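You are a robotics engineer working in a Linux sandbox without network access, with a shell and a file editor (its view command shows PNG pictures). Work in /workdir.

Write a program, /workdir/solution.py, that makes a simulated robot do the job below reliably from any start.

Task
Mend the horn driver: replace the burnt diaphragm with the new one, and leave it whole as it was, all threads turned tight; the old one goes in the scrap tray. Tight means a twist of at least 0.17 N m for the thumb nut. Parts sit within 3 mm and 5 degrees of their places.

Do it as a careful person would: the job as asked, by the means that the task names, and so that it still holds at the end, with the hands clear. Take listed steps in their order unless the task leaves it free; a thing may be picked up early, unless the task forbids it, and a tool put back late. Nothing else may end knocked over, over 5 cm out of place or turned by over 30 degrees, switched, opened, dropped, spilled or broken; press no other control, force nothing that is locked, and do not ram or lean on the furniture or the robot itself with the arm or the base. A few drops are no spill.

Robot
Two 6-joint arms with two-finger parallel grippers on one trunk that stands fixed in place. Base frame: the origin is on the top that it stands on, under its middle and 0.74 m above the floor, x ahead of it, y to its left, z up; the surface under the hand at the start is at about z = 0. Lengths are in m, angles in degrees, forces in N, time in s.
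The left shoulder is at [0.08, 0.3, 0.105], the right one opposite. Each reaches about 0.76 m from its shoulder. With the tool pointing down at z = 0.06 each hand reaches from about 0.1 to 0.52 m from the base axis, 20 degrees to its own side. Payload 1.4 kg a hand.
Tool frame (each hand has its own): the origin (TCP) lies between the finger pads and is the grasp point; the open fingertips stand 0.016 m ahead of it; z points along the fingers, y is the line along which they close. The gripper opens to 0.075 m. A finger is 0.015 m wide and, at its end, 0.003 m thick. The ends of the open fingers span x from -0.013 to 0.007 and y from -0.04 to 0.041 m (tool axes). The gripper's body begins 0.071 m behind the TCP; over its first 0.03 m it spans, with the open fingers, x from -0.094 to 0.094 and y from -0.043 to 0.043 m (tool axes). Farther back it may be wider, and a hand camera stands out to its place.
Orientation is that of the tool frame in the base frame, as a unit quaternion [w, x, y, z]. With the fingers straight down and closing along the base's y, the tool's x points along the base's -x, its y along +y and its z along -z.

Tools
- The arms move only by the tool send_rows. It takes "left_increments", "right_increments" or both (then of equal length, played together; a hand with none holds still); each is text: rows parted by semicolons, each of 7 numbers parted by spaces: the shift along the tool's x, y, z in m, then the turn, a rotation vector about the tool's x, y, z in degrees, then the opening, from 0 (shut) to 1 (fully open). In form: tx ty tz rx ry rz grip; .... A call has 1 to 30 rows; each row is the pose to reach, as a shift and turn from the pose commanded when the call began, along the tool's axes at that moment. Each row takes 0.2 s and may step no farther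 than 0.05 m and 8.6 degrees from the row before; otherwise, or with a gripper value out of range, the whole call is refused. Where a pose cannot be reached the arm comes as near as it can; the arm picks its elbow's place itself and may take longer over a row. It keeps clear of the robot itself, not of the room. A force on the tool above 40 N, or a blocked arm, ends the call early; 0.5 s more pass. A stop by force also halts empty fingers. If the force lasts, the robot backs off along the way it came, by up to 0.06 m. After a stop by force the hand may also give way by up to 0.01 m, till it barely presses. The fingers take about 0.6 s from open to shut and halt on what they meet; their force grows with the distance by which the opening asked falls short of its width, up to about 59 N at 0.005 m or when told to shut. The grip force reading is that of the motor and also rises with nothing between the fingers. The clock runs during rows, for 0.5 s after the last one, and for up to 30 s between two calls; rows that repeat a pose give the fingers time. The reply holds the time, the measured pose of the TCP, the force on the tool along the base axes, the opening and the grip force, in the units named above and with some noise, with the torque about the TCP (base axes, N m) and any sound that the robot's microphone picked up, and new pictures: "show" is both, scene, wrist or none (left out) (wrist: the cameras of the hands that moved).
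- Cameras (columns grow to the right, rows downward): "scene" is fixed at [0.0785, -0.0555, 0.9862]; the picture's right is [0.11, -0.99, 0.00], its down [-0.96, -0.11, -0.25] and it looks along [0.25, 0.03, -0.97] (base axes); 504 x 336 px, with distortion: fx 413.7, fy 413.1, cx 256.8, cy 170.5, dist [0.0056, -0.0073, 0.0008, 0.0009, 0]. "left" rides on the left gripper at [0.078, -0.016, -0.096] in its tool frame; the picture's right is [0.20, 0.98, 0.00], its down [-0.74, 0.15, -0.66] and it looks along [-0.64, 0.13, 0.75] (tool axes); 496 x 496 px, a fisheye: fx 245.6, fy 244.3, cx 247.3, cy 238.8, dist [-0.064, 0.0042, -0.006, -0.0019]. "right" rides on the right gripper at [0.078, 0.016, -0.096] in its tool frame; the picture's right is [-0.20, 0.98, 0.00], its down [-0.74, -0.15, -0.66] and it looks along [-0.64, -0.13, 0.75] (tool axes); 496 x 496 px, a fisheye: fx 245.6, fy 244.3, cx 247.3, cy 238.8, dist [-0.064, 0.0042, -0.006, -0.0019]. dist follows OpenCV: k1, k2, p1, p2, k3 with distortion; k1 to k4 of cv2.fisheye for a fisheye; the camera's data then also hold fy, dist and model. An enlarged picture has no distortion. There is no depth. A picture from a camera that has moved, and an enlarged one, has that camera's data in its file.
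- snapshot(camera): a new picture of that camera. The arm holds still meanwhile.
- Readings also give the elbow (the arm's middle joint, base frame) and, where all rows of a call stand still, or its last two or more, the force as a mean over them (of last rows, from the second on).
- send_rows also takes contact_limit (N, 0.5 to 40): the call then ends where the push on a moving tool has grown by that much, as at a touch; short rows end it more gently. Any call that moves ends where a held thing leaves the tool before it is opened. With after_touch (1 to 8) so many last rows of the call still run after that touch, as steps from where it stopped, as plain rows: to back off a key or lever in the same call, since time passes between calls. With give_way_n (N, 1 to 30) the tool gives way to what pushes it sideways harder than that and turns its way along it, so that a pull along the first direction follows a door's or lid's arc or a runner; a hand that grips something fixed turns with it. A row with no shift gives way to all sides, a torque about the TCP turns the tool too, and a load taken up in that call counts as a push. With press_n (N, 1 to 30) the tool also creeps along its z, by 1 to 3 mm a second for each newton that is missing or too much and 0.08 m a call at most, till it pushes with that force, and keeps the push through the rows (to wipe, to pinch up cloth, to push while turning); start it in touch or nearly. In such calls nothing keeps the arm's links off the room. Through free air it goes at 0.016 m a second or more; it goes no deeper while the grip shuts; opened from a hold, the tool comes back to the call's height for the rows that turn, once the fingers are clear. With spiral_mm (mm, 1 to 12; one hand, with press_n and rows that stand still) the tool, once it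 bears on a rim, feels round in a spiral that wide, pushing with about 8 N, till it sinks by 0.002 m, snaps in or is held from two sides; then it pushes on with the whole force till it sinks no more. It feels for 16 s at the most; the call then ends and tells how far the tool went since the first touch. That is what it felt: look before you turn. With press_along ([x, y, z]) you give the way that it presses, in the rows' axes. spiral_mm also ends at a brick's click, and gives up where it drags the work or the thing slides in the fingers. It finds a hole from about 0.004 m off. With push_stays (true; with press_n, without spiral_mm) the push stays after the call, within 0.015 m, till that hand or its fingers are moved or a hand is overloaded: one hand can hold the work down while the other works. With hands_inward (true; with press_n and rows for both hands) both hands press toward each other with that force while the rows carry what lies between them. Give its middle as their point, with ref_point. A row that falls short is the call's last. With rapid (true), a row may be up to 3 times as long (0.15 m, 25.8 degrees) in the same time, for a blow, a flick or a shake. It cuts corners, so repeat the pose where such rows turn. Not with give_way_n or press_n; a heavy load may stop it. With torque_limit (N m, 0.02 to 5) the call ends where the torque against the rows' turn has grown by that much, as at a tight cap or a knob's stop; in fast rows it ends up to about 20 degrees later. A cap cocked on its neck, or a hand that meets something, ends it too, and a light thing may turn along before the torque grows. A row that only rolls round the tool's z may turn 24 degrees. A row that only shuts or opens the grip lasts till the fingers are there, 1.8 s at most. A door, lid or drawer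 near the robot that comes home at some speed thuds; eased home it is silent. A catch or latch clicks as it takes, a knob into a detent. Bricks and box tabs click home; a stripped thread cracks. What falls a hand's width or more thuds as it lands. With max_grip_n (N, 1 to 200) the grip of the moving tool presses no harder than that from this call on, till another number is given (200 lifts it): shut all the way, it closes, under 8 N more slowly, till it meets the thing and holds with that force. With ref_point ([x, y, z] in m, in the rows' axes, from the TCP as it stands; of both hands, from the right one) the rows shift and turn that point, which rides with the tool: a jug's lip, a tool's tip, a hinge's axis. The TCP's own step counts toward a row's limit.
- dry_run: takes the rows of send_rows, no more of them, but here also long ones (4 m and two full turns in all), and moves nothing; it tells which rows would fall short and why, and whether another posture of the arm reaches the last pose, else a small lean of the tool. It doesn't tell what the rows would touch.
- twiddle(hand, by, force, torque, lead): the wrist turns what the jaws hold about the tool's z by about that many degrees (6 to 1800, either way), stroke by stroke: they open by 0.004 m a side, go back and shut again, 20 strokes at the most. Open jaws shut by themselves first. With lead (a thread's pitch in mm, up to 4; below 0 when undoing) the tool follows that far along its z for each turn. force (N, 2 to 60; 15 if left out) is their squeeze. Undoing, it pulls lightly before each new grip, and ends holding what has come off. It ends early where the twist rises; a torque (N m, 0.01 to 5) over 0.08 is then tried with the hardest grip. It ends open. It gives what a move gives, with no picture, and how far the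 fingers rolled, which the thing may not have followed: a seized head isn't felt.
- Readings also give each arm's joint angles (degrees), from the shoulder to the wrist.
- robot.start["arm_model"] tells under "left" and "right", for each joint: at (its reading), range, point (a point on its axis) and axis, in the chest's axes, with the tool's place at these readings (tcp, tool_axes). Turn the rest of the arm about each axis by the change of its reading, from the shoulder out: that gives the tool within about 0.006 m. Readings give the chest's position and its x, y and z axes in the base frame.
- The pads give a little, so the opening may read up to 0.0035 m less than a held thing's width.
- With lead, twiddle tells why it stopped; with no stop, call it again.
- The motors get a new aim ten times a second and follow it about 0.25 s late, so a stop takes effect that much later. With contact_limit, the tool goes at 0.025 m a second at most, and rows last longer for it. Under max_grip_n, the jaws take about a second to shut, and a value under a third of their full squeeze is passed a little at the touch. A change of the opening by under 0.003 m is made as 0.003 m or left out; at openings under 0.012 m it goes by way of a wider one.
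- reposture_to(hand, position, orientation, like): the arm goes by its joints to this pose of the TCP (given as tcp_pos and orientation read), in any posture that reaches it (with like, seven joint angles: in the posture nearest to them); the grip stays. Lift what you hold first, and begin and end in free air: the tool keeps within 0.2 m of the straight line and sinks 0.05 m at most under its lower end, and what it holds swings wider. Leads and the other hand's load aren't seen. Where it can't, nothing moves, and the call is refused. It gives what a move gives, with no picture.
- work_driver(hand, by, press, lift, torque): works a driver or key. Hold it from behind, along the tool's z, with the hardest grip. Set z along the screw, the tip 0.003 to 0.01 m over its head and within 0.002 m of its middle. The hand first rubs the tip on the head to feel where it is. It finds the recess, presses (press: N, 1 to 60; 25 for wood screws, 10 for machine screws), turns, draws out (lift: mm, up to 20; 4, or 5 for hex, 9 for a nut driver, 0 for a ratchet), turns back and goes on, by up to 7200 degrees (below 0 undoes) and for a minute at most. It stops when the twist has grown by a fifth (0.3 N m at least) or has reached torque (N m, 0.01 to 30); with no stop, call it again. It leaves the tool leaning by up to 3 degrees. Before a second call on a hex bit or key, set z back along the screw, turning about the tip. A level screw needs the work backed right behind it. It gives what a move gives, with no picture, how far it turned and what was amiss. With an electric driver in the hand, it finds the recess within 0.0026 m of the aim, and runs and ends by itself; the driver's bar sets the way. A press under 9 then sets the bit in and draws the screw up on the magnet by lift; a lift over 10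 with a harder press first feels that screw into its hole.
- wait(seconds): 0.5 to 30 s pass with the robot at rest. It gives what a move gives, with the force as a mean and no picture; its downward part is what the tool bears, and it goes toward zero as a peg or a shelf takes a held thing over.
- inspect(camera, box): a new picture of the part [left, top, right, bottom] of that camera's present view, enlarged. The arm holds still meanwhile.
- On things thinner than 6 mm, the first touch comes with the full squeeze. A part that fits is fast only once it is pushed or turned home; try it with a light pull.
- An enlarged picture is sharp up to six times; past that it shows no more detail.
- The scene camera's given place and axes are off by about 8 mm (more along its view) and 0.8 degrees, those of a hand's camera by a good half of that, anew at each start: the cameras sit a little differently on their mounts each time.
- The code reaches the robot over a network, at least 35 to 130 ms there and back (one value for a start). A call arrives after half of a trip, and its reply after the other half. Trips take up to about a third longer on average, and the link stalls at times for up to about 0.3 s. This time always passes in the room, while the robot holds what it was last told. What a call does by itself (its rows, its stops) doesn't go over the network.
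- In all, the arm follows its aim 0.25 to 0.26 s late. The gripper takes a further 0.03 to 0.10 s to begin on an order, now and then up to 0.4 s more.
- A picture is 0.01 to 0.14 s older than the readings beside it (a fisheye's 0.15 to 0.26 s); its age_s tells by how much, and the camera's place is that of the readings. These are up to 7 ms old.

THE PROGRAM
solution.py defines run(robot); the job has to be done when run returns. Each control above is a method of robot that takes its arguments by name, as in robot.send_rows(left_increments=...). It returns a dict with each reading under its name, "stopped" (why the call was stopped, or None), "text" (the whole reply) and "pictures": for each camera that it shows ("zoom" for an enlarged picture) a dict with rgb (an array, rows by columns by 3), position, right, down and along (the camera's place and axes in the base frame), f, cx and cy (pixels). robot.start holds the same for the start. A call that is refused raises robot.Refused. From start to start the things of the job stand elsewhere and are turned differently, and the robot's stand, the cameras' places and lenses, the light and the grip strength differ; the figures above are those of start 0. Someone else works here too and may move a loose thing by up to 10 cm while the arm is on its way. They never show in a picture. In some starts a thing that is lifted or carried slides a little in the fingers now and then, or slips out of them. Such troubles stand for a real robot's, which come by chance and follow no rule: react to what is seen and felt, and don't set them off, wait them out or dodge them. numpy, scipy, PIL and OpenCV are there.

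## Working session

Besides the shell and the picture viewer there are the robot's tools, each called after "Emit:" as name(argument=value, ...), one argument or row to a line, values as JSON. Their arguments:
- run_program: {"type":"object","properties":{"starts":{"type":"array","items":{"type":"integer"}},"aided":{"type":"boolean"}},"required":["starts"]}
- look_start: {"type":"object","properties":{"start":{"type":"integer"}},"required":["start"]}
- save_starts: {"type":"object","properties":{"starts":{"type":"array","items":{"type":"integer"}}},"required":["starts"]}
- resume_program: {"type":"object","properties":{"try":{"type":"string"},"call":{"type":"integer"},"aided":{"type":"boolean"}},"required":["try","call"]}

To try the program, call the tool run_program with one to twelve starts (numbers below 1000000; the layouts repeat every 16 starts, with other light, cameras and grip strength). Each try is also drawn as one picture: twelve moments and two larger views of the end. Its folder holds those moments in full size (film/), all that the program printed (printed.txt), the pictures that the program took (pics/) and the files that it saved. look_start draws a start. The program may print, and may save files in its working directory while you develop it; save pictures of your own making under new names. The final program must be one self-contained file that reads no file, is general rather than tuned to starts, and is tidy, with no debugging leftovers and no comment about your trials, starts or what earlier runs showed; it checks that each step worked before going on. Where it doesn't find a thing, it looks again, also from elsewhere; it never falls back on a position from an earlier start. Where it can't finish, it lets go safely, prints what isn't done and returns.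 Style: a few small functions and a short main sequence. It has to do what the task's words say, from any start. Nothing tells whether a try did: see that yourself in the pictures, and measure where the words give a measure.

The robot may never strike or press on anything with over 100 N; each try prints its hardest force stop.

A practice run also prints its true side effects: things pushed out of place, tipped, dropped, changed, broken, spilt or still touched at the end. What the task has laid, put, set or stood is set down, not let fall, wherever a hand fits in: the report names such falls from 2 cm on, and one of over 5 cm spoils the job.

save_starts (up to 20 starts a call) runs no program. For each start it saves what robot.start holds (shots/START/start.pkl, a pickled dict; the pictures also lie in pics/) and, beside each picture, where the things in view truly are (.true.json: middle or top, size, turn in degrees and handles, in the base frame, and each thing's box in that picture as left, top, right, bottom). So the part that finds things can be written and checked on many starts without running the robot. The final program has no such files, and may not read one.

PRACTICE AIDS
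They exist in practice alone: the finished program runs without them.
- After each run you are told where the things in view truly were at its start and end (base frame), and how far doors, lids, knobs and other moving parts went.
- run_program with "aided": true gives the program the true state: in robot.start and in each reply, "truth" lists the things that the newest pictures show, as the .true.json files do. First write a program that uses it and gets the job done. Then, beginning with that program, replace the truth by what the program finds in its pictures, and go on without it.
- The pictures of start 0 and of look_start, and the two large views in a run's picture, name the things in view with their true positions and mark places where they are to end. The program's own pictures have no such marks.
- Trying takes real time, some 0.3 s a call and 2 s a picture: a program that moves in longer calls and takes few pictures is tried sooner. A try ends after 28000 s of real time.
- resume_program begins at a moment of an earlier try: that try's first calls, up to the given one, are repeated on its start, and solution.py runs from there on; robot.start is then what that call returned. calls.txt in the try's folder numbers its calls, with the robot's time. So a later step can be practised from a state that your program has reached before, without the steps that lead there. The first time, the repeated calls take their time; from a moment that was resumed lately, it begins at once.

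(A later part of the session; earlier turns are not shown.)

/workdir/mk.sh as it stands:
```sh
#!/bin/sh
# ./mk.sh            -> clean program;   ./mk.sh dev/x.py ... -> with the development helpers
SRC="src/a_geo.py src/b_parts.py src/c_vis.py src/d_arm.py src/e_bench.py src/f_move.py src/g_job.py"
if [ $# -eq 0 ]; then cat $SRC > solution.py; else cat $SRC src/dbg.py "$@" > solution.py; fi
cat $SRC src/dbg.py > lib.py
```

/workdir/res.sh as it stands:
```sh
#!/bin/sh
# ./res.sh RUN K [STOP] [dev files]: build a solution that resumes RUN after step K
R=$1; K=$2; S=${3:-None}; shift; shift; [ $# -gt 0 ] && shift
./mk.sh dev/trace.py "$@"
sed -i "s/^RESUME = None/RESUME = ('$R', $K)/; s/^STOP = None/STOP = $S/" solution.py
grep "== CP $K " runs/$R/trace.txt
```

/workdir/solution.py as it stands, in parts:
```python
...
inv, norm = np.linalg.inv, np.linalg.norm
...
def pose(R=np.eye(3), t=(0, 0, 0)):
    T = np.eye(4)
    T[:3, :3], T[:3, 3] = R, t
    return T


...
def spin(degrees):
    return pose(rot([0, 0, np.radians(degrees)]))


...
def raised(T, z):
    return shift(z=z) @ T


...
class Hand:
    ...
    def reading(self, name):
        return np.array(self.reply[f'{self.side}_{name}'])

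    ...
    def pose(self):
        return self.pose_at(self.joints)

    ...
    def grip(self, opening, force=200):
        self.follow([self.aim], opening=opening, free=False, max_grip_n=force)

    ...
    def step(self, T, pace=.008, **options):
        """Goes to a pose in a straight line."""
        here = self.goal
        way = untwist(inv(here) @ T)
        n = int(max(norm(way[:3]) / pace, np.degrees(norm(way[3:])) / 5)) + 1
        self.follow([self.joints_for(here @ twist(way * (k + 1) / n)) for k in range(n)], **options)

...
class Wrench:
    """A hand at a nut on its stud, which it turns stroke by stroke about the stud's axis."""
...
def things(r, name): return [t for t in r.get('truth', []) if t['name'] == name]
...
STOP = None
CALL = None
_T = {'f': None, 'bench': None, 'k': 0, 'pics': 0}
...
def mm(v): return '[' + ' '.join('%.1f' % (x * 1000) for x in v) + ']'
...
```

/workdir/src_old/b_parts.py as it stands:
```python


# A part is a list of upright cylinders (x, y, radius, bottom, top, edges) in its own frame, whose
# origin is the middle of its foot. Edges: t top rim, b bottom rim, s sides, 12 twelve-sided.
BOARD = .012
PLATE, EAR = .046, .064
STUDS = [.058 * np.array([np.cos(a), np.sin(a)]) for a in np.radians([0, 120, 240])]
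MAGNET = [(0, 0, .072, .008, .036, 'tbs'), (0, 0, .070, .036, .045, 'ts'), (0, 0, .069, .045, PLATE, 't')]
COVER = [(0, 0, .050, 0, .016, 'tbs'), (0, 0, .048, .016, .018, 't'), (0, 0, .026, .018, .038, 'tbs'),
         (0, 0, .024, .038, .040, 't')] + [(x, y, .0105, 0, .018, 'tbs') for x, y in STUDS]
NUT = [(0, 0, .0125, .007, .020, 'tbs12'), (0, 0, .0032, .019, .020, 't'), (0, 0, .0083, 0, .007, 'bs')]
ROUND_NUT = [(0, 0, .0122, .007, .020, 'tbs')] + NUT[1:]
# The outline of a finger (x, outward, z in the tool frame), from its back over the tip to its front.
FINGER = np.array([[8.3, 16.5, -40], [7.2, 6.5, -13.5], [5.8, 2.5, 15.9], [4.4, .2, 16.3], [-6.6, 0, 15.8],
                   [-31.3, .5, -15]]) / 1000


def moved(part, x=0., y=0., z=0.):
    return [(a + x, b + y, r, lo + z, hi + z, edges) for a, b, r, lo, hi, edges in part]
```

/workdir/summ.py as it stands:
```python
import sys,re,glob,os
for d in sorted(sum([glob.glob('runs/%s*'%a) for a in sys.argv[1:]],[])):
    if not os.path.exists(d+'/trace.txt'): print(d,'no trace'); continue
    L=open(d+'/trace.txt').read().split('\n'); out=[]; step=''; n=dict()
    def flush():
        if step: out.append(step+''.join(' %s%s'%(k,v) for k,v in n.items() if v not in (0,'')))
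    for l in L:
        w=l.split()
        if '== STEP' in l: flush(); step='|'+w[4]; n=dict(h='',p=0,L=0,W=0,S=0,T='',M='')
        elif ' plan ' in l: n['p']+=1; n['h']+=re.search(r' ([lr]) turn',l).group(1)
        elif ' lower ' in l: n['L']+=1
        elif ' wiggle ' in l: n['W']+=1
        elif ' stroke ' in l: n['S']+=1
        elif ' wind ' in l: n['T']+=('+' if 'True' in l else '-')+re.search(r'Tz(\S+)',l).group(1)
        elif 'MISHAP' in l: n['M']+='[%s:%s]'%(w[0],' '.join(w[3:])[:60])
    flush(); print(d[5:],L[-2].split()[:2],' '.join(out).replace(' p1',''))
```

```bash
cd /workdir; python3 summ.py 044 | cut -c1-520; echo; n=$(grep -n "STEP 4" runs/044_start17/trace.txt | cut -d: -f1); sed -n "$n,$((n+48))p" runs/044_start17/trace.txt | grep -v RECOV | cut -c1-170
```

```text
044_start17 ['343', '483'] |1 |2 hr L1 S12 |3 hl L1 S12 |4 hrrrrrrrr p8 S12 M[213:the right hand was stopped: stopped in row 11 (right hand): ][231:the right hand was stopped: stopped in row 6 (right hand): t][249:the right hand was stopped: stopped in row 6 (right hand): t][267:the right hand was stopped: stopped in row 6 (right hand): t][285:the right hand was stopped: stopped in row 6 (right hand): t][303:the right hand was stopped: stopped in row 5 (right hand): t][321:the right hand was stopped: stopped in row
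044_start19 ['987', '1124'] |1 |2 hr L1 S13 |3 hl L1 S13 |4 hr L1 S13 |5 hr L1 |6 hr L1 |7 hl L1 |8 hr L1 |9 hr L1 S13 T+0.45 |10 hr L1 S13 T-0.33+0.50 |11 hr L2 W3 S13 T+0.47 |12
044_start20 ['736', '1175'] |1 |2 hr L1 S13 |3 hl L1 S13 |4 hr L1 S13 |5 hr L1 |6 hr L1 |7 hl L1 |8 hr L2 W1 |9 hr L1 S13 T+0.49 |10 hl L1 S13 T+0.52 |11 hr L2 W1 S13 T+0.44 |12
044_start21 ['737', '1140'] |1 |2 hr L1 S12 |3 hl L1 S13 |4 hr L1 S12 |5 hr L1 |6 hr L1 |7 hl L1 |8 hr L1 |9 hr L1 S13 T+0.54 |10 hlll p3 L2 W1 S13 T+0.45 M[562:the thumb nut 2 is not where it was] |11 hr L2 W1 S13 T+0.44 |12
044_start23 ['777', '1062'] |1 |2 hr L1 S12 |3 hl L1 S13 |4 hr L1 S12 |5 hr L1 |6 hr L1 |7 hr L1 |8 hr L1 |9 hr L2 W6 S21 M[616:the thumb nut 1 is not where it was][696:the thumb nut 1 is nowhere to be seen][753:no hand can take the thumb nut 1][757:no hand can take the thumb nut 1][761:no hand can take the thumb nut 1][765:no hand can take the thumb nut 1][769:no hand can take the thumb nut 1][773:no hand can take the thumb nut 1]
044_start24 ['858', '1133'] |1 |2 hr L1 S13 |3 hl L1 S12 |4 hr L1 S12 |5 hr L1 |6 hr L1 |7 hr L1 |8 hr L1 |9 hr L1 S13 T+0.46 |10 hl L1 S13 T+0.49 |11 hr L2 W4 S13 T+0.42 |12
044_start25 ['795', '1137'] |1 |2 hl L1 S13 |3 hl L1 S13 |4 hr L1 S13 |5 hl L1 |6 hr L1 |7 hl L1 |8 hl L1 |9 hl L1 S13 T+0.49 |10 hl L2 W1 S13 T+0.44 |11 hr L1 S13 T+0.43 |12
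044_start26 ['788', '1117'] |1 |2 hr L1 S13 |3 hl L1 S13 |4 hr L1 S13 |5 hl L1 |6 hr L1 |7 hl L1 |8 hl L1 |9 hr L1 S13 T+0.42 |10 hl L2 W2 S13 T+0.51 |11 hr L2 W1 S13 T+0.43 |12

 167  263 == STEP 4 take_off thumb nut 3
 170  263  plan thumb nut 3 r turn 0 lean 0 [250.2 -31.4 76.0] t0.0 y-36.4
 174  275   grip 42 r [249.5 -31.3 139.3] F[ 0.1 -1.2 -0.6] Tz0.02 w41.6 
 177  277   sight r f25 0.61 [-0.6 1.6 -1.2] [0.06 0.05 0.11]
 178  277   fit thumb nut 3 on the driver f26 0.65 d[-0.4 -0.3 0.6] [249.8 -31.7 76.6] t0.5 y-36.6
 178  277   note thumb nut 3 on the driver [250.2 -31.4 76.6] t0.0 y-36.4
 182  285   stroke 90 1.1 [1.4 -0.8 4.0] r [251.6 -32.2 102.0] F[ 1.  -0.3  1.4] Tz-0.05 w24.0 
 184  291   stroke 90 1.6 [1.5 -0.8 4.6] r [251.6 -32.3 102.6] F[2.6 2.3 2.1] Tz-0.04 w24.0 
 186  296   stroke 90 2.1 [0.3 0.2 4.0] r [250.5 -31.3 102.0] F[2.3 0.9 0.3] Tz-0.05 w23.8 
 188  302   stroke 90 2.6 [1.3 -0.2 5.6] r [251.4 -31.8 103.6] F[0.4 0.2 2.2] Tz-0.04 w24.0 
 190  308   stroke 90 3.1 [-0.1 0.4 5.8] r [250.2 -31.2 103.8] F[0.7 2.8 1.1] Tz-0.05 w24.0 
 192  314   stroke 90 3.6 [2.3 -1.5 6.2] r [252.4 -33.0 104.2] F[ 0.2 -0.3  1.6] Tz-0.08 w24.0 
 194  320   stroke 90 4.1 [-0.1 0.5 5.5] r [250.2 -31.1 103.5] F[2.4 2.5 1.2] Tz-0.04 w23.8 
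 196  326   stroke 90 4.6 [1.4 -1.0 7.4] r [251.6 -32.5 105.4] F[ 1.6  0.6 -0.2] Tz-0.03 w24.0 
 198  332   stroke 90 5.1 [-0.5 0.5 6.8] r [249.8 -31.1 104.8] F[0.9 0.  1.1] Tz-0.06 w23.8 
 200  338   stroke 90 5.6 [1.2 -0.6 8.5] r [251.4 -32.1 106.5] F[1.3 2.  2.2] Tz-0.03 w24.0 
 202  344   stroke 90 11.2 [-0.8 0.4 8.1] r [249.7 -31.1 106.1] F[ 0.6  3.  -0.3] Tz-0.08 w23.8 
 206  347   pull False 106.1: 105.6/-3 105.7/-5 105.9/-7 105.5/4
 208  353   stroke 90 11.2 [-0.5 0.2 8.4] r [249.9 -31.3 106.4] F[ 2.4  2.5 -0.6] Tz-0.05 w23.8 
 211  356   pull False 106.4: 106.2/-7 106.5/-9 106.0/2
 213  362   STOP r [242.1 -25.3 106.2] F[-1.2  2.   2. ] Tz-0.04 w17.2 stopped in row 11 (right hand): the held thing left the tool; the commanded pose is now the measure
 213  362  MISHAP the right hand was stopped: stopped in row 11 (right hand): the held thing left the tool; the commanded pose is now the measured one
 220  366  plan thumb nut 3 r turn 0 lean 0 [250.2 -31.4 82.2] t0.0 y-36.4
 223  373   grip 42 r [250.7 -31.2 145.3] F[-0.8 -0.6 -0.3] Tz0.01 w42.0 
 226  375   sight r f27 0.62 [0.1 -0.3 0.3] [-0.01  0.01  0.24]
 227  375   fit thumb nut 3 on the driver f28 0.63 d[-0.3 -0.2 0.4] [249.9 -31.6 82.6] t0.6 y-33.7
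 227  375   note thumb nut 3 on the driver [250.2 -31.4 82.6] t0.0 y-36.4
 231  381   STOP r [257.2 -23.9 110.7] F[-0.9 -1.1 -0.5] Tz-0.07 w20.0 stopped in row 6 (right hand): the held thing left the tool; the commanded pose is now the measured
 231  381  MISHAP the right hand was stopped: stopped in row 6 (right hand): the held thing left the tool; the commanded pose is now the measured one
 238  386  plan thumb nut 3 r turn 0 lean 0 [250.2 -31.4 82.6] t0.0 y-36.4
 241  389   grip 42 r [249.0 -31.0 146.6] F[ 0.2 -0.2 -0.8] Tz-0.03 w42.2 
 244  391   sight r f29 0.58 [-1.0 1.4 -0.1] [-0.28  0.08 -0.23]
 245  391   fit thumb nut 3 on the driver f30 0.67 d[-0.4 -0.2 0.3] [249.8 -31.6 82.9] t0.7 y-34.4
 245  391   note thumb nut 3 on the driver [250.2 -31.4 82.9] t0.0 y-36.4
 249  397   STOP r [260.8 -22.4 107.4] F[-0.1 -0.7 -2.6] Tz-0.01 w17.6 stopped in row 6 (right hand): the held thing left the tool; the commanded pose is now the measured
 249  397  MISHAP the right hand was stopped: stopped in row 6 (right hand): the held thing left the tool; the commanded pose is now the measured one
 256  402  plan thumb nut 3 r turn 0 lean 0 [250.2 -31.4 82.9] t0.0 y-36.4
 259  405   grip 42 r [248.6 -31.3 142.0] F[ 0.3  0.8 -0.6] Tz-0.01 w42.4 
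 262  407   sight r f31 0.56 [1.0 -0.7 -0.4] [0.14 0.26 0.13]
 263  407   fit thumb nut 3 on the driver f32 0.59 d[-0.2 -0.1 -0.2] [250.0 -31.5 82.7] t0.8 y-32.5
 263  407   note thumb nut 3 on the driver [250.2 -31.4 82.7] t0.0 y-36.4
 267  413   STOP r [262.2 -22.8 108.9] F[ 0.4  0.5 -2. ] Tz-0.04 w16.6 stopped in row 6 (right hand): the held thing left the tool; the commanded pose is now the measured
 267  413  MISHAP the right hand was stopped: stopped in row 6 (right hand): the held thing left the tool; the commanded pose is now the measured one
 274  418  plan thumb nut 3 r turn 0 lean 0 [250.2 -31.4 82.7] t0.0 y-36.4
 277  421   grip 42 r [250.8 -31.5 146.0] F[ 0.1 -0.6  0. ] Tz0.03 w41.6 
```

```bash
cd /workdir && grep "nut 1" runs/044_start23/trace.txt | head -12 | cut -c1-150; n=$(grep -n "STEP 9" runs/044_start23/trace.txt | cut -d: -f1); sed -n "$n,\$p" runs/044_start23/trace.txt | grep -v "RECOV\|cal \|grip 75\|barred" | cut -c1-130 | head -70
```

```text
  40   49 == STEP 2 take_off thumb nut 1
  40   49  plan thumb nut 1 r turn 0 lean 8 [419.4 -18.9 76.0] t0.0 y-0.3
  46   55   fit thumb nut 1 on the driver f12 0.86 d[-0.1 0.1 0.4] [419.3 -18.8 76.4] t0.2 y-0.1
  46   55   note thumb nut 1 on the driver [419.4 -18.9 76.4] t0.0 y-0.3
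  84  140   fit thumb nut 1 in the hand f13 0.76 d[2.2 -2.4 -0.8] [425.6 -13.4 110.7] t2.8 y74.9
  90  149   fit thumb nut 1 in the hand f14 0.84 d[0.5 -0.0 -0.3] [237.6 -74.2 40.8] t0.4 y-0.4
  96  155   note thumb nut 1 on the bench [237.0 -73.2 12.8] t0.0 y-0.1
  99  158   fit thumb nut 1 on the bench f15 0.73 d[0.8 -0.1 0.6] [237.7 -73.3 13.4] t0.1 y-0.4
  99  158   note thumb nut 1 on the bench [237.7 -73.3 13.4] t0.0 y-0.4
 525  560 == STEP 9 screw_on thumb nut 1
 525  560  plan thumb nut 1 r turn 0 lean 8 [237.7 -73.3 13.4] t0.0 y-0.4
 530  568   fit thumb nut 1 on the bench f54 0.73 d[-0.1 -0.9 -1.9] [237.6 -74.3 11.5] t0.4 y-0.8
 525  560 == STEP 9 screw_on thumb nut 1
 525  560  plan thumb nut 1 r turn 0 lean 8 [237.7 -73.3 13.4] t0.0 y-0.4
 527  565   grip 42 r [237.2 -74.9 131.2] F[ 0.9 -0.2  0.9] Tz-0.02 w42.4 
 530  568   fit thumb nut 1 on the bench f54 0.73 d[-0.1 -0.9 -1.9] [237.6 -74.3 11.5] t0.4 y-0.8
 530  568   note thumb nut 1 on the bench [237.6 -74.3 11.5] t0.0 y-0.8
 533  572   grip 18 r [236.1 -74.4 33.5] F[-1.2  0.2  2. ] Tz0.02 w22.4 
 534  572   pull True 33.5: 36.9/-2
 537  575   fit thumb nut 1 in the hand f55 0.81 d[-0.1 -0.3 -0.3] [235.4 -75.3 31.1] t0.5 y-0.9
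 537  575   held [2.0 -0.1 22.1] [-7.7   0.37] r [235.0 -76.0 53.3] F[-0.3  0.3 -1. ] Tz0.02 w22.4 
 541  581   sight r f56 0.70 [-0.7 1.1 1.5] [-0.03  0.2  -0.11]
 542  581   fit thumb nut 1 in the hand f57 0.81 d[0.0 -0.0 0.1] [421.1 -16.1 112.6] t3.0 y-14.5
 542  581   held [2.0 -0.1 22.0] [-7.63  0.51] r [419.6 -17.4 134.6] F[-2.2 -1.2 -1.8] Tz0.00 w22.4 
 549  586   sight r f58 0.63 [1.3 -1.0 -0.7] [0.25 0.15 0.15]
 550  586   fit thumb nut 1 in the hand f59 0.71 d[-0.1 -0.1 0.1] [418.5 -19.2 88.6] t0.4 y-14.2
 550  586   held [2.1 -0.1 21.9] [-7.66  0.55] r [418.0 -19.7 110.6] F[ 1.1  0.7 -1.4] Tz-0.01 w22.4 
 558  594   lower 12.6 from [-1.0 -0.6 16.1] to [0.6 0.6 12.6] r [419.4 -18.9 110.6] F[1.9 1.4 3.7] Tz-0.03 w22.4 
 559  597   wiggle 2.0 [1.1 2.4 2.6]
 560  600   wiggle 3.0 [1.7 5.7 3.4]
 561  603   wiggle 4.0 [2.7 5.8 3.1]
 562  606   wiggle 5.0 [0.8 8.0 3.3]
 563  610   wiggle 6.0 [2.8 10.6 1.7]
 564  613   wiggle 7.0 [3.2 9.1 0.9]
 567  616   lower 6.1 from [3.2 9.1 11.0] to [2.7 8.2 6.1] r [421.5 -11.3 104.1] F[1.9 2.8 3.6] Tz-0.04 w22.4 
 569  624   stroke -90 3.7 [0.4 -1.0 5.1] r [419.1 -19.3 103.1] F[1.7 2.  1.8] Tz0.00 w18.5 
 571  633   stroke -90 3.3 [-1.8 0.4 4.2] r [417.0 -17.8 102.2] F[1.2 0.9 0. ] Tz0.02 w18.5 
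 573  642   stroke -90 2.8 [-2.1 -0.2 3.9] r [416.6 -18.6 101.9] F[1.3 1.5 0.1] Tz0.01 w18.5 
 575  651   stroke -90 2.4 [-2.2 -0.0 2.4] r [416.6 -18.3 100.4] F[-0.1 -0.4 -0.6] Tz0.02 w18.5 
 577  660   stroke -90 1.9 [-2.0 -0.2 2.5] r [416.8 -18.5 100.5] F[1.6 0.5 0.2] Tz0.01 w18.5 
 579  669   stroke -90 1.4 [-2.3 -1.7 1.3] r [416.6 -20.0 99.3] F[ 0.4 -0.1  0. ] Tz-0.01 w18.5 
 581  678   stroke -90 1.0 [-2.1 -0.5 2.2] r [416.7 -18.9 100.2] F[3.5 1.9 0.4] Tz0.00 w18.5 
 583  687   stroke -90 0.5 [-2.7 0.9 1.6] r [416.0 -17.5 99.6] F[2.5 1.7 0.7] Tz0.03 w18.5 
 585  696   stroke -90 0.1 [-2.4 0.0 1.9] r [416.4 -18.3 99.9] F[-0.5  0.9 -0.1] Tz0.02 w18.5 
 587  705   stroke -90 -0.4 [-4.4 -2.1 -1.7] r [414.6 -20.3 96.3] F[-0.7  0.7 -0.5] Tz0.03 w18.5 
 589  714   stroke -90 -0.8 [-3.3 -0.2 1.0] r [415.4 -18.5 99.0] F[3.4 2.  1. ] Tz0.01 w18.5 
 591  723   stroke -90 -1.3 [-3.1 0.2 0.3] r [415.7 -18.1 98.3] F[ 0.5 -1.1 -0.4] Tz0.01 w18.5 
 593  732   stroke -90 -1.8 [-3.1 1.2 0.3] r [415.6 -17.2 98.3] F[-0.6 -0.6 -0.9] Tz0.01 w18.5 
 595  741   stroke -90 -2.0 [-4.0 -0.8 -0.3] r [414.8 -19.2 97.7] F[2.  2.  0.5] Tz0.01 w18.5 
 597  750   stroke -90 -2.0 [-4.4 -0.7 0.9] r [414.5 -19.0 98.9] F[3.2 1.8 1.4] Tz0.04 w18.5 
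 599  759   stroke -90 -2.0 [-5.2 -1.6 -1.6] r [413.9 -19.8 96.4] F[-1.3 -0.6 -1.2] Tz0.03 w18.5 
 601  768   stroke -90 -2.0 [-3.6 -0.7 0.3] r [415.2 -19.0 98.3] F[ 0.9 -0.7  0. ] Tz0.01 w18.5 
 603  777   stroke -90 -2.0 [-2.9 -1.5 1.7] r [415.9 -19.9 99.7] F[3.1 2.  0.5] Tz0.01 w18.5 
 605  786   stroke -90 -2.0 [-3.2 0.7 0.1] r [415.7 -17.6 98.1] F[ 1.9  0.7 -1. ] Tz0.00 w18.5 
 607  795   stroke -90 -2.0 [-3.9 -1.4 -0.7] r [415.0 -19.7 97.3] F[0.8 1.  0.1] Tz-0.01 w18.5 
 609  804   stroke -90 -2.0 [-3.1 -0.0 -2.1] r [415.8 -18.3 95.9] F[2.9 0.4 1.1] Tz0.02 w18.5 
 610  805   grip 36 r [415.8 -19.5 96.1] F[1.1 0.2 0.3] Tz0.00 w36.4 
 614  809   sight r f60 0.66 [-1.0 1.7 1.0] [-0.06 -0.07 -0.2 ]
 615  809   fit thumb nut 1 on the driver f61 0.07 None
 616  809   fit thumb nut 1 on the driver f64 0.10 None
 616  809  MISHAP the thumb nut 1 is not where it was
 626  821   fit thumb nut 1 lost f66 0.14 None
 627  821   fit thumb nut 1 lost f72 0.22 None
 628  821   fit thumb nut 1 lost f75 0.28 None
 629  821   fit thumb nut 1 lost f79 0.55 None
 636  837   fit thumb nut 1 lost f83 0.42 None
 637  837   fit thumb nut 1 lost f88 0.04 None
 638  837   fit thumb nut 1 lost f91 0.06 None
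 639  837   fit thumb nut 1 lost f95 0.08 None
 640  837   fit thumb nut 1 lost f99 0.38 None
 646  854   fit thumb nut 1 lost f105 0.19 None
 647  854   fit thumb nut 1 lost f107 0.45 None
 648  854   fit thumb nut 1 lost f111 0.17 None
 649  854   fit thumb nut 1 lost f117 0.30 None
 654  864   fit thumb nut 1 lost f121 0.08 None
 655  864   fit thumb nut 1 lost f125 0.10 None
 656  864   fit thumb nut 1 lost f128 0.12 None
 657  864   fit thumb nut 1 lost f132 0.17 None
 663  874   fit thumb nut 1 lost f137 0.10 None
 664  874   fit thumb nut 1 lost f140 0.08 None
 665  874   fit thumb nut 1 lost f144 0.18 None
 666  874   fit thumb nut 1 lost f146 0.09 None
```

```bash
cd /workdir && grep -h "cal r\|held\|nut 1 in the hand" runs/044_start17/trace.txt | head -8 | cut -c1-150; cat > dev/x_top.py <<'E'

def nut_truth(hand, near):
    r = hand.robot.snapshot(camera=hand.side)
    t = min(things(r, 'thumb nut'), key=lambda t: norm(np.array(t['centre'][:2]) - near))
    return '%s yaw %s tilt %s %s' % (t['centre'], t['yaw'], t['tilt'], t['foot_top_z'])
def run_off(bench, hand, nut, grip):
    w = Wrench(bench, hand, nut, grip); near = np.array([.243, -.034])
    def say(tag): print(tag, 'turn %.0f' % w.turn, mm((hand.pose @ inv(grip))[:3, 3] - w.seat[:3, 3]), hand.reading('wrist_force'), hand.reading('wrist_torque'), '%.1f' % (hand.width * 1000), hand.reply['stopped'] or '', nut_truth(hand, near))
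    say('start')
    hand.grip(nut.width - .006); say('shut')
    start = hand.pose
    for h in np.arange(.003, .02, .003):
        hand.step(raised(start, h), free=False); say('pull %.0f' % (h * 1000))
        if hand.pose[2, 3] - start[2, 3] > .004: print('LOOSE'); raise SystemExit
    hand.step(raised(start, .006), free=False); say('back')
    for k in range(14):
        hand.step(w.seat @ spin(4.9) @ inv(w.seat) @ hand.goal, free=False); say('turn')
    raise SystemExit
E
./res.sh 044_start17 3 4 dev/x_top.py; sed -i 's/^CALL = None/CALL = 227/' solution.py
```

```text
  24   34   cal r 0.80 [2.6 -1.0 4.3]
  30   41   cal r 1.00 [0.1 0.0 0.0]
  80  133   fit thumb nut 1 in the hand f17 0.67 d[0.3 -0.6 -0.2] [347.4 -47.0 104.6] t1.6 y63.0
  80  133   held [1.5 0.1 22.1] [-4.9 -0.4] r [347.9 -46.8 126.8] F[-0.7 -1.  -0.5] Tz0.06 w22.6 
  86  142   fit thumb nut 1 in the hand f18 0.73 d[0.4 0.2 -0.6] [236.6 -162.2 40.8] t0.2 y-29.7
  86  142   held [1.0 0.0 22.7] [-4.86 -0.54] r [235.8 -162.5 63.5] F[-0.8  0.4 -0.8] Tz0.01 w22.6 
 146  243   held [-1.0 0.1 20.7] [0.23 0.57] l [305.4 50.3 127.1] F[-1.1 -0.2 -1.2] Tz0.00 w22.6 
 157  254   held [-1.0 0.1 20.7] [0.12 0.68] l [189.2 85.7 65.4] F[ 0.2 -0.3  0.6] Tz0.03 w22.6 
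 167  263 == CP 3 call 167
```

Emit:
resume_program(
  try="044_start17",
  call=227,
  aided=true,
)

```text
start 17: the program ran to its end; ended at 388 s after 23 calls; force stops 0; side effects: hd nut2 is still touched; picture: runs/045_start17/film.png
truly, at the start (base frame, m): horn driver magnet middle [0.297, -0.009, 0.05], turned -125.0 degrees; new diaphragm middle [0.122, 0.143, 0.023], turned -55.0 degrees; back cover middle [0.304, -0.014, 0.078], turned -125.0 degrees; thumb nut middle [0.344, -0.042, 0.086], turned -125.0 degrees; thumb nut middle [0.302, 0.049, 0.086], turned -125.0 degrees; thumb nut middle [0.244, -0.033, 0.086], turned -125.0 degrees; scrap top [0.33, -0.245, 0.016], turned -90.0 degrees; orange band t-shirt middle [0.394, 0.395, 0.04], its own corners (two of the hem, then the upper outer ends) [[0.396, 0.325, 0.001], [0.362, 0.404, 0.002], [0.491, 0.406, 0.001], [0.324, 0.337, 0.001]], the middle of its top edge [0.451, 0.468, 0.009], 16% lying open; scrap tray middle [0.33, -0.245, 0.025], turned -90.0 degrees; yellow patch lead middle [0.391, -0.395, 0.003]; yellow patch plug middle [0.257, -0.381, 0.007], turned -101.0 degrees; green patch lead middle [0.391, -0.46, 0.003]; yellow patch plug middle [0.257, -0.409, 0.007], turned -167.0 degrees; green patch plug middle [0.257, -0.446, 0.007], turned -127.0 degrees; green patch plug middle [0.257, -0.474, 0.007], turned -100.0 degrees; horn driver leaflet middle [0.612, -0.06, 0.133], turned -74.0 degrees
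truly, at the end (base frame, m): horn driver magnet middle [0.296, -0.009, 0.05], turned -125.0 degrees; new diaphragm middle [0.122, 0.143, 0.023], turned -55.0 degrees; back cover middle [0.304, -0.015, 0.078], turned -125.0 degrees; thumb nut middle [0.234, -0.162, 0.022], turned 151.0 degrees; thumb nut middle [0.181, 0.087, 0.022], turned 93.0 degrees; thumb nut middle [0.244, -0.033, 0.097], turned -3.0 degrees; scrap top [0.33, -0.245, 0.016], turned -90.0 degrees; driver board middle [0.27, -0.01, 0.006], turned -90.0 degrees; orange band t-shirt middle [0.394, 0.395, 0.04], its own corners (two of the hem, then the upper outer ends) [[0.396, 0.325, 0.001], [0.362, 0.404, 0.002], [0.491, 0.406, 0.001], [0.324, 0.337, 0.001]], the middle of its top edge [0.451, 0.468, 0.009], 16% lying open; scrap tray middle [0.33, -0.245, 0.025], turned -90.0 degrees; red patch lead middle [0.05, 0.445, 0.003]; horn driver leaflet middle [0.612, -0.06, 0.133], turned -74.0 degrees; yellow patch plug middle [0.257, -0.381, 0.007], turned -101.0 degrees; yellow patch plug middle [0.257, -0.409, 0.007], turned -167.0 degrees; yellow patch lead middle [0.391, -0.395, 0.003]; red patch plug middle [-0.083, 0.431, 0.007], turned -100.0 degrees
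start turn -0 [-0.0 -0.8 5.4] [ 0.4 -0.4  1.8] [-0.04  0.02 -0.02] 42.0  [0.244, -0.034, 0.092] yaw -2.0 tilt 0 [0.082, 0.102]
shut turn -0 [-1.1 -0.0 5.5] [0.4 0.7 2.1] [0.11 0.12 0.07] 23.6  [0.244, -0.034, 0.092] yaw -2.0 tilt 0 [0.082, 0.102]
pull 3 turn -0 [-1.2 -0.4 5.7] [ 0.6 -1.5 -2. ] [ 0.08  0.12 -0.03] 23.4  [0.244, -0.034, 0.092] yaw -2.0 tilt 0 [0.082, 0.102]
pull 6 turn -0 [-1.4 -0.5 6.5] [-1.4 -2.2 -0.8] [ 0.01 -0.03  0.  ] 23.4  [0.244, -0.034, 0.093] yaw -2.0 tilt 0 [0.083, 0.103]
pull 9 turn -0 [-0.9 -0.3 11.2] [-1.1 -0.3 -1.4] [-0.01 -0.01 -0.02] 23.4  [0.244, -0.033, 0.097] yaw -3.0 tilt 0 [0.087, 0.108]
LOOSE
```

```bash
cd /workdir; ls; wc -l src/*.py; cat mk.sh; cat src/g_job.py
```

```text
dev
ed.py
ed1.py
ed2.py
ed3.py
hough.py
lib.py
mk.sh
mont.py
o1.txt
o2.txt
pics
res.sh
ringcol.pkl
rows.pkl
runs
shots
solution.py
src
src_old
start0
sub.py
summ.py
t1.py
t10.py
t11.py
t12.py
t13.py
t14.py
t15.py
t2.py
t20.py
t21.py
t22.py
t23.py
t24.py
t25.py
t26.py
t27.py
t28.py
t29.py
t3.py
t30.py
t31.py
t4.py
t40.py
t41.py
t42.py
t43.py
t44.py
t45.py
t46.py
t47.py
t48.py
t49.py
t5.py
t50.py
t51.py
t52.py
t53.py
t54.py
t55.py
t56.py
t57.py
t58.py
t59.py
t6.py
t60.py
t61.py
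t62.py
t63.py
t64.py
t65.py
t7.py
t8.py
t9.py
tab.py
v
wide_set.pkl
  100 src/a_geo.py
   57 src/b_parts.py
  201 src/c_vis.py
  217 src/d_arm.py
   61 src/dbg.py
  206 src/e_bench.py
  172 src/f_move.py
  364 src/g_job.py
 1378 total
#!/bin/sh
# ./mk.sh            -> clean program;   ./mk.sh dev/x.py ... -> with the development helpers
SRC="src/a_geo.py src/b_parts.py src/c_vis.py src/d_arm.py src/e_bench.py src/f_move.py src/g_job.py"
if [ $# -eq 0 ]; then cat $SRC > solution.py; else cat $SRC src/dbg.py "$@" > solution.py; fi
cat $SRC src/dbg.py > lib.py


# ---------------------------------------------------------------- handling

def reach(bench, thing, goal):
    """Brings open fingers round a thing; gives the hand and the grip."""
    for _ in range(4):
        if thing.where == LOST:
            find(bench, thing)
        (hand, grip), before = choose_grip(bench, thing, goal), thing.pose
        go(bench, hand, raised(before @ grip, .04))
        hand.grip(thing.opening)
        hand.step(raised(before @ grip, thing.top - thing.height + .016), pace=.012)
        bench.locate(hand, thing)
        if apart(before, thing.pose) < .012 and norm(before[:3, 2] - thing.pose[:3, 2]) < .09:
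            break
    else:
        raise Mishap(f'the {thing.name} does not stay put')
    if thing is not bench.cover:
        thing.pose = thing.pose @ spin(heading((inv(thing.pose) @ before)[:, 0]))
    T = thing.pose @ grip
    hand.settle(raised(T, thing.top - thing.height + .010), .002)
    hand.settle(T)
    return hand, grip


def comes_loose(hand, most):
    """Pulls upward with at most about that force, and tells whether what the fingers hold follows."""
    start = hand.pose
    for height in np.arange(.006, .025, .003):
        hand.step(raised(start, height), free=False)
        if hand.pose[2, 3] - start[2, 3] > .003:
            return True
        if hand.reading('wrist_force')[2] < -most:
            break
    hand.step(start, free=False)
    return False


def pinch(hand, thing):
    """Shuts the fingers on a loose thing and eases it up."""
    hand.grip(thing.width - .006, thing.squeeze)
    if not -.004 < hand.width - thing.width < .003:
        raise Mishap(f'the fingers did not meet the {thing.name}')
    if not comes_loose(hand, 20):
        raise Mishap(f'the {thing.name} does not come loose')


def release(bench, hand):
    """Lets go of a load that something bears, and draws the fingers up off it."""
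    thing, T = hand.load, hand.pose
    hand.step(T, free=False)
    hand.grip(min(thing.opening, thing.width + .012), thing.squeeze)
    hand.load = None
    bench.note(thing, T @ hand.held)
    hand.step(raised(T, thing.top - thing.height + .016))


def set_down(bench, hand, place):
    """Sets a load down at a place that the hand is over, and checks that it stands there."""
    thing = hand.load
    hand.step(raised(place @ inv(hand.held), .03), pace=.012)
    bench.feel(hand)
    T = place @ inv(hand.held)
    hand.settle(raised(T, .009), .002)
    if hand.lower(T) > .006:
        bench.reserved.append((place, thing.radius, None))
        raise Mishap(f'something is in the way of the {thing.name}')
    release(bench, hand)
    bench.locate(hand, thing)


def park(bench, hand):
    """Sets a load down on the bare mat."""
    for _ in range(3):
        place = parking(bench, hand, hand.load, inv(hand.held))[1]
        if place is None:
            break
        go(bench, hand, place @ inv(hand.held))
        bench.overview(hand)
        if bench.bare[norm(PLAN - place[:2, 3], axis=2) < hand.load.radius].mean() > .95:
            return set_down(bench, hand, place)
    raise Mishap(f'there is no room for the {hand.load.name}')


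def grip_to_park(bench, thing):
    """A hand and a grip with which a thing can be taken and parked, and the place for it."""
    options = [(score, hand, grip, *parking(bench, hand, thing, grip)) for score, hand, grip in grips(bench, thing)]
    options = [(score + bonus, hand, grip, place) for score, hand, grip, bonus, place in options if place is not None]
    if not options:
        raise Mishap(f'no hand can take the {thing.name}')
    return best(options)[1:]


def choose_grip(bench, thing, goal):
    """A hand and a grip with which a thing can be put at the pose goal(), or else be parked."""
    options = grips(bench, thing, goal()) if goal else []
    return best(options)[1:] if options else grip_to_park(bench, thing)[:2]


def take(bench, thing, goal=None):
    """Takes a thing up so that it can be put at the pose goal(), or else parked; gives the hand that holds it."""
    for hand in bench.hands:
        if hand.load is thing:
            return hand
    hand, grip = reach(bench, thing, goal)
    if thing in bench.nuts and thing.where == ON_DRIVER:
        run_off(bench, hand, thing, grip)
    else:
        pinch(hand, thing)
    hand.load, hand.held, thing.where = thing, inv(grip), IN_HAND
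    hand.step(raised(hand.pose, thing.entry + .005), pace=.005)
    bench.feel(hand)
    return hand


def bring(bench, thing, goal):
    """Brings a thing over the pose goal(), by way of the mat if no grip serves at both ends; gives the hand and that pose."""
    for _ in range(5):
        hand = take(bench, thing, goal)
        if thing is bench.cover:
            merit, place = ease(bench, hand, thing, goal(), inv(hand.held)), goal()
        else:
            merit, place = best_way(bench, hand, thing, goal(), inv(hand.held))
        if merit > 0 and tilt(hand.held) > 150:
            go(bench, hand, raised(place @ inv(hand.held), thing.entry + .01))
            return hand, place
        park(bench, hand)
    raise Mishap(f'the {thing.name} cannot be brought to its place')


def work_in(hand, T):
    """Lowers a load onto its guides, with a widening wiggle where it catches; tells whether it came to rest."""
    height, home = hand.lower(T), hand.load.rest + .0025
    for radius in np.arange(.002, .0075, .001):
        if height < home:
            break
        hand.wiggle(raised(T, height - .0025), radius)
        if hand.pose[2, 3] - T[2, 3] < height - .0012:
            height = hand.lower(T)
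    return height < home


def insert(bench, thing):
    """Brings a thing to its seat and lowers it onto its guides till it rests; gives the hand, which still holds it."""
    hand, place = bring(bench, thing, lambda: bench.driver @ thing.seat)
    place = inv(bench.driver) @ place
    for x, y, turn in ((0, 0, 0), (0, 0, 0), (1, 1, 1), (-1, -1, -1), (1, -1, -1), (-1, 1, 1)):
        for _ in range(4):
            bench.sight(hand)
            bench.feel(hand)
            T = shift(.001 * x, .001 * y) @ bench.driver @ place @ spin(turn) @ inv(hand.held)
            hover = raised(T, thing.entry + .004)
            off = hand.error(hover)
            if apart(hand.pose, hover) > .004:
                hand.step(raised(hover, .006))
            hand.settle(hover, .0008)
            if off < .0025:
                break
        if work_in(hand, T):
            return hand
        hand.step(raised(hover, .002), pace=.004)
    raise Mishap(f'the {thing.name} does not go onto its seat')


# ---------------------------------------------------------------- threads

TIGHT = .36  # N m over the wrist's own drag: twice what is asked, since the reading is coarse


class Wrench:
    """A hand at a nut on its stud, which it turns stroke by stroke about the stud's axis."""

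    def __init__(self, bench, hand, nut, grip):
        self.hand, self.nut, self.grip, self.seat = hand, nut, grip, bench.driver @ nut.seat
        self.ahead = hand.arm.bearing(self.seat) - heading(-(self.seat @ grip)[:, 0])
        self.low, self.high = (sign * next((a for a in range(90, 20, -5) if self.can(sign * a)), 20) for sign in (-1, 1))

    def tool(self, turn, rise):
        return raised(self.seat, rise) @ spin(self.ahead + turn) @ self.grip

    def can(self, turn):
        return min(self.hand.margin(self.tool(turn, rise)) for rise in (0, self.nut.entry + .004)) > 2

    @property
    def turn(self):
        return wrap(heading((inv(self.tool(0, 0) @ inv(self.grip)) @ self.hand.goal @ inv(self.grip))[:, 0]))

    @property
    def twist(self):
        return self.hand.reading('wrist_torque')[2]

    def stroke(self, turn, rise, shut, **options):
        """Shuts or opens the fingers, then swings to a turn at a height; tells whether the twist ended that early."""
        hand, n = self.hand, int(abs(turn - self.turn) / (20 if options.get('rapid') else 6.5)) + 1
        way = [hand.aim] + [hand.joints_for(self.tool(at, rise)) for at in np.linspace(self.turn, turn, n + 1)[1:]]
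        stopped = hand.play(way, self.nut.width + (-.006 if shut else .012), free=not shut, **options)
        if stopped and 'torque' not in stopped:
            raise Mishap(f'the {hand.side} hand was stopped: {stopped}')
        return bool(stopped)

    def wind_up(self, drag):
        """Turns on in small steps after the twist has risen; tells whether the nut is then tight."""
        start = self.turn
        while self.turn > max(self.low - 8, start - 45):
            self.hand.step(self.seat @ spin(-3) @ inv(self.seat) @ self.hand.goal, free=False)
            if self.twist > drag + TIGHT:
                return True
        return False


def run_off(bench, hand, nut, grip):
    """Turns a nut off its thread and keeps hold of it. Near the end it is pulled lightly, so that it does not catch again."""
    wrench = Wrench(bench, hand, nut, grip)
    rise = min(THREAD, nut.pose[2, 3] - wrench.seat[2, 3])
    while rise < THREAD + 4 * PITCH:
        wrench.stroke(wrench.low, min(rise, THREAD - PITCH), False, rapid=True)
        rise += PITCH * (wrench.high - wrench.low) / 360
        near_end = rise > THREAD - PITCH / 2
        wrench.stroke(wrench.high, THREAD + .005 if near_end else rise, True, rapid=True)
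        nut.pose = raised(wrench.seat, min(rise, THREAD))
        if near_end and comes_loose(hand, 7):
            return
    raise Mishap(f'the {nut.name} does not come off its thread')


def run_on(bench, hand, nut, grip):
    """Turns a nut that is on its stud down till it is tight, and draws the fingers up off it."""
    wrench = Wrench(bench, hand, nut, grip)
    rise, tight, drags = nut.pose[2, 3] - wrench.seat[2, 3], False, [.1]
    while not tight and rise > -3 * PITCH:
        wrench.stroke(wrench.high, max(rise, 0), False, rapid=True)
        rise -= PITCH * (wrench.high - wrench.low) / 360
        stopped = wrench.stroke(wrench.low, max(rise, 0) - .002, True, torque_limit=.15)
        if stopped or wrench.twist > np.median(drags) + .15:
            tight = wrench.wind_up(np.median(drags))
        else:
            drags.append(wrench.twist)
    hand.grip(nut.width + .012)
    wrench.stroke(0, .002, False, rapid=True)
    hand.step(wrench.tool(0, .022))
    nut.pose = wrench.seat
    return tight


# ---------------------------------------------------------------- the job

def survey(bench, _):
    for hand in bench.hands:
        hand.travel(hand.home)
    for hand, view in tour(bench):
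        for thing in (bench.new, bench.tray):
            if thing.where == LOST:
                bench.spot(hand, thing, view)
    if not all(hand.sightings for hand in bench.hands):
        raise Mishap('the driver is nowhere to be seen')
    for thing in (bench.new, bench.tray):
        if thing.where == LOST:
            find(bench, thing)
    bench.reserved = [(grip_to_park(bench, bench.cover)[2], bench.cover.radius, bench.cover)]


def take_off(bench, thing):
    if thing.where == LOST:
        find(bench, thing)
    if thing.where != ON_BENCH or apart(thing.pose, bench.driver) < .1:
        park(bench, take(bench, thing))


def scrap(bench, thing):
    def goal():
        return raised(bench.tray.pose, TRAY_FLOOR)

    def in_tray():
        return thing.where == ON_BENCH and apart(thing.pose, bench.tray.pose) < .03

    if thing.where in (LOST, ON_BENCH):
        find(bench, thing)
        find(bench, bench.tray)
    if not in_tray():
        take(bench, thing, goal)
        find(bench, bench.tray)
        set_down(bench, *bring(bench, thing, goal))
        find(bench, bench.tray)
    if not in_tray():
        raise Mishap(f'the {thing.name} is not in the tray')


def check_seated(bench, hand, thing):
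    bench.locate(hand, thing)
    if thing.where != ON_DRIVER or thing.pose[2, 3] - (bench.driver @ thing.seat)[2, 3] > .002:
        raise Mishap(f'the {thing.name} is not down on its seat')
    thing.pose = bench.driver @ thing.seat


def put_on(bench, thing):
    hand = insert(bench, thing)
    release(bench, hand)
    check_seated(bench, hand, thing)


def screw_on(bench, nut):
    hand = insert(bench, nut)
    grip = inv(hand.held)
    hand.load, nut.where, nut.pose = None, ON_DRIVER, raised(bench.driver @ nut.seat, THREAD)
    tight = run_on(bench, hand, nut, grip)
    check_seated(bench, hand, nut)
    if not tight:
        raise Mishap(f'the {nut.name} does not get tight')


def recover(bench):
    """Frees the hands after a mishap; one that still has its load keeps it."""
    for hand in bench.hands:
        hand.reply, hand.moving = bench.robot.wait(seconds=1), False
        hand.play([hand.joints], free=False)
        if hand.load and hand.width < hand.load.width - .004:
            hand.load.where, hand.load.pose, hand.load = LOST, hand.pose @ hand.held, None
        elif hand.load is None and hand.opening < hand.width - .001:
            hand.play([hand.aim], min(WIDEST, hand.width + .012), free=False)


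def attempt(bench, step, thing):
    for left in range(7, -1, -1):
        try:
            return step(bench, thing)
        except Mishap as mishap:
            print(f'{mishap}; {"trying again" if left else "giving up"}')
            recover(bench)
            if not left:
                raise


def let_down(bench, hand):
    """Sets a load down where it is, on whatever lies under it."""
    hand.lower(raised(hand.pose, BOARD - hull(hand.load.part, hand.pose @ hand.held)[:, 2].min()))
    release(bench, hand)


def withdraw(bench):
    """Sets down whatever is still held, and takes the hands clear."""
    for hand in bench.hands:
        for put_down in (park, let_down):
            with suppress(Mishap):
                if hand.load:
                    put_down(bench, hand)
        with suppress(Mishap):
            cross(bench, hand, hand.home)


def run(robot):
    bench = Bench(robot)
    steps = [('find the driver, the new diaphragm and the tray', survey, None)]
    steps += [(f'take off the {thing.name}', take_off, thing) for thing in (*bench.nuts, bench.cover)]
    steps += [('scrap the burnt diaphragm', scrap, bench.old)]
    steps += [(f'put on the {thing.name}', put_on, thing) for thing in (bench.new, bench.cover)]
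    steps += [(f'tighten the {nut.name}', screw_on, nut) for nut in bench.nuts]
    steps += [('see that the burnt diaphragm is still in the tray', scrap, bench.old)]
    with suppress(Mishap):
        while steps:
            attempt(bench, *steps[0][1:])
            steps.pop(0)
    withdraw(bench)
    print('Not done: ' + '; '.join(step[0] for step in steps) if steps else 'The driver is mended.')
```

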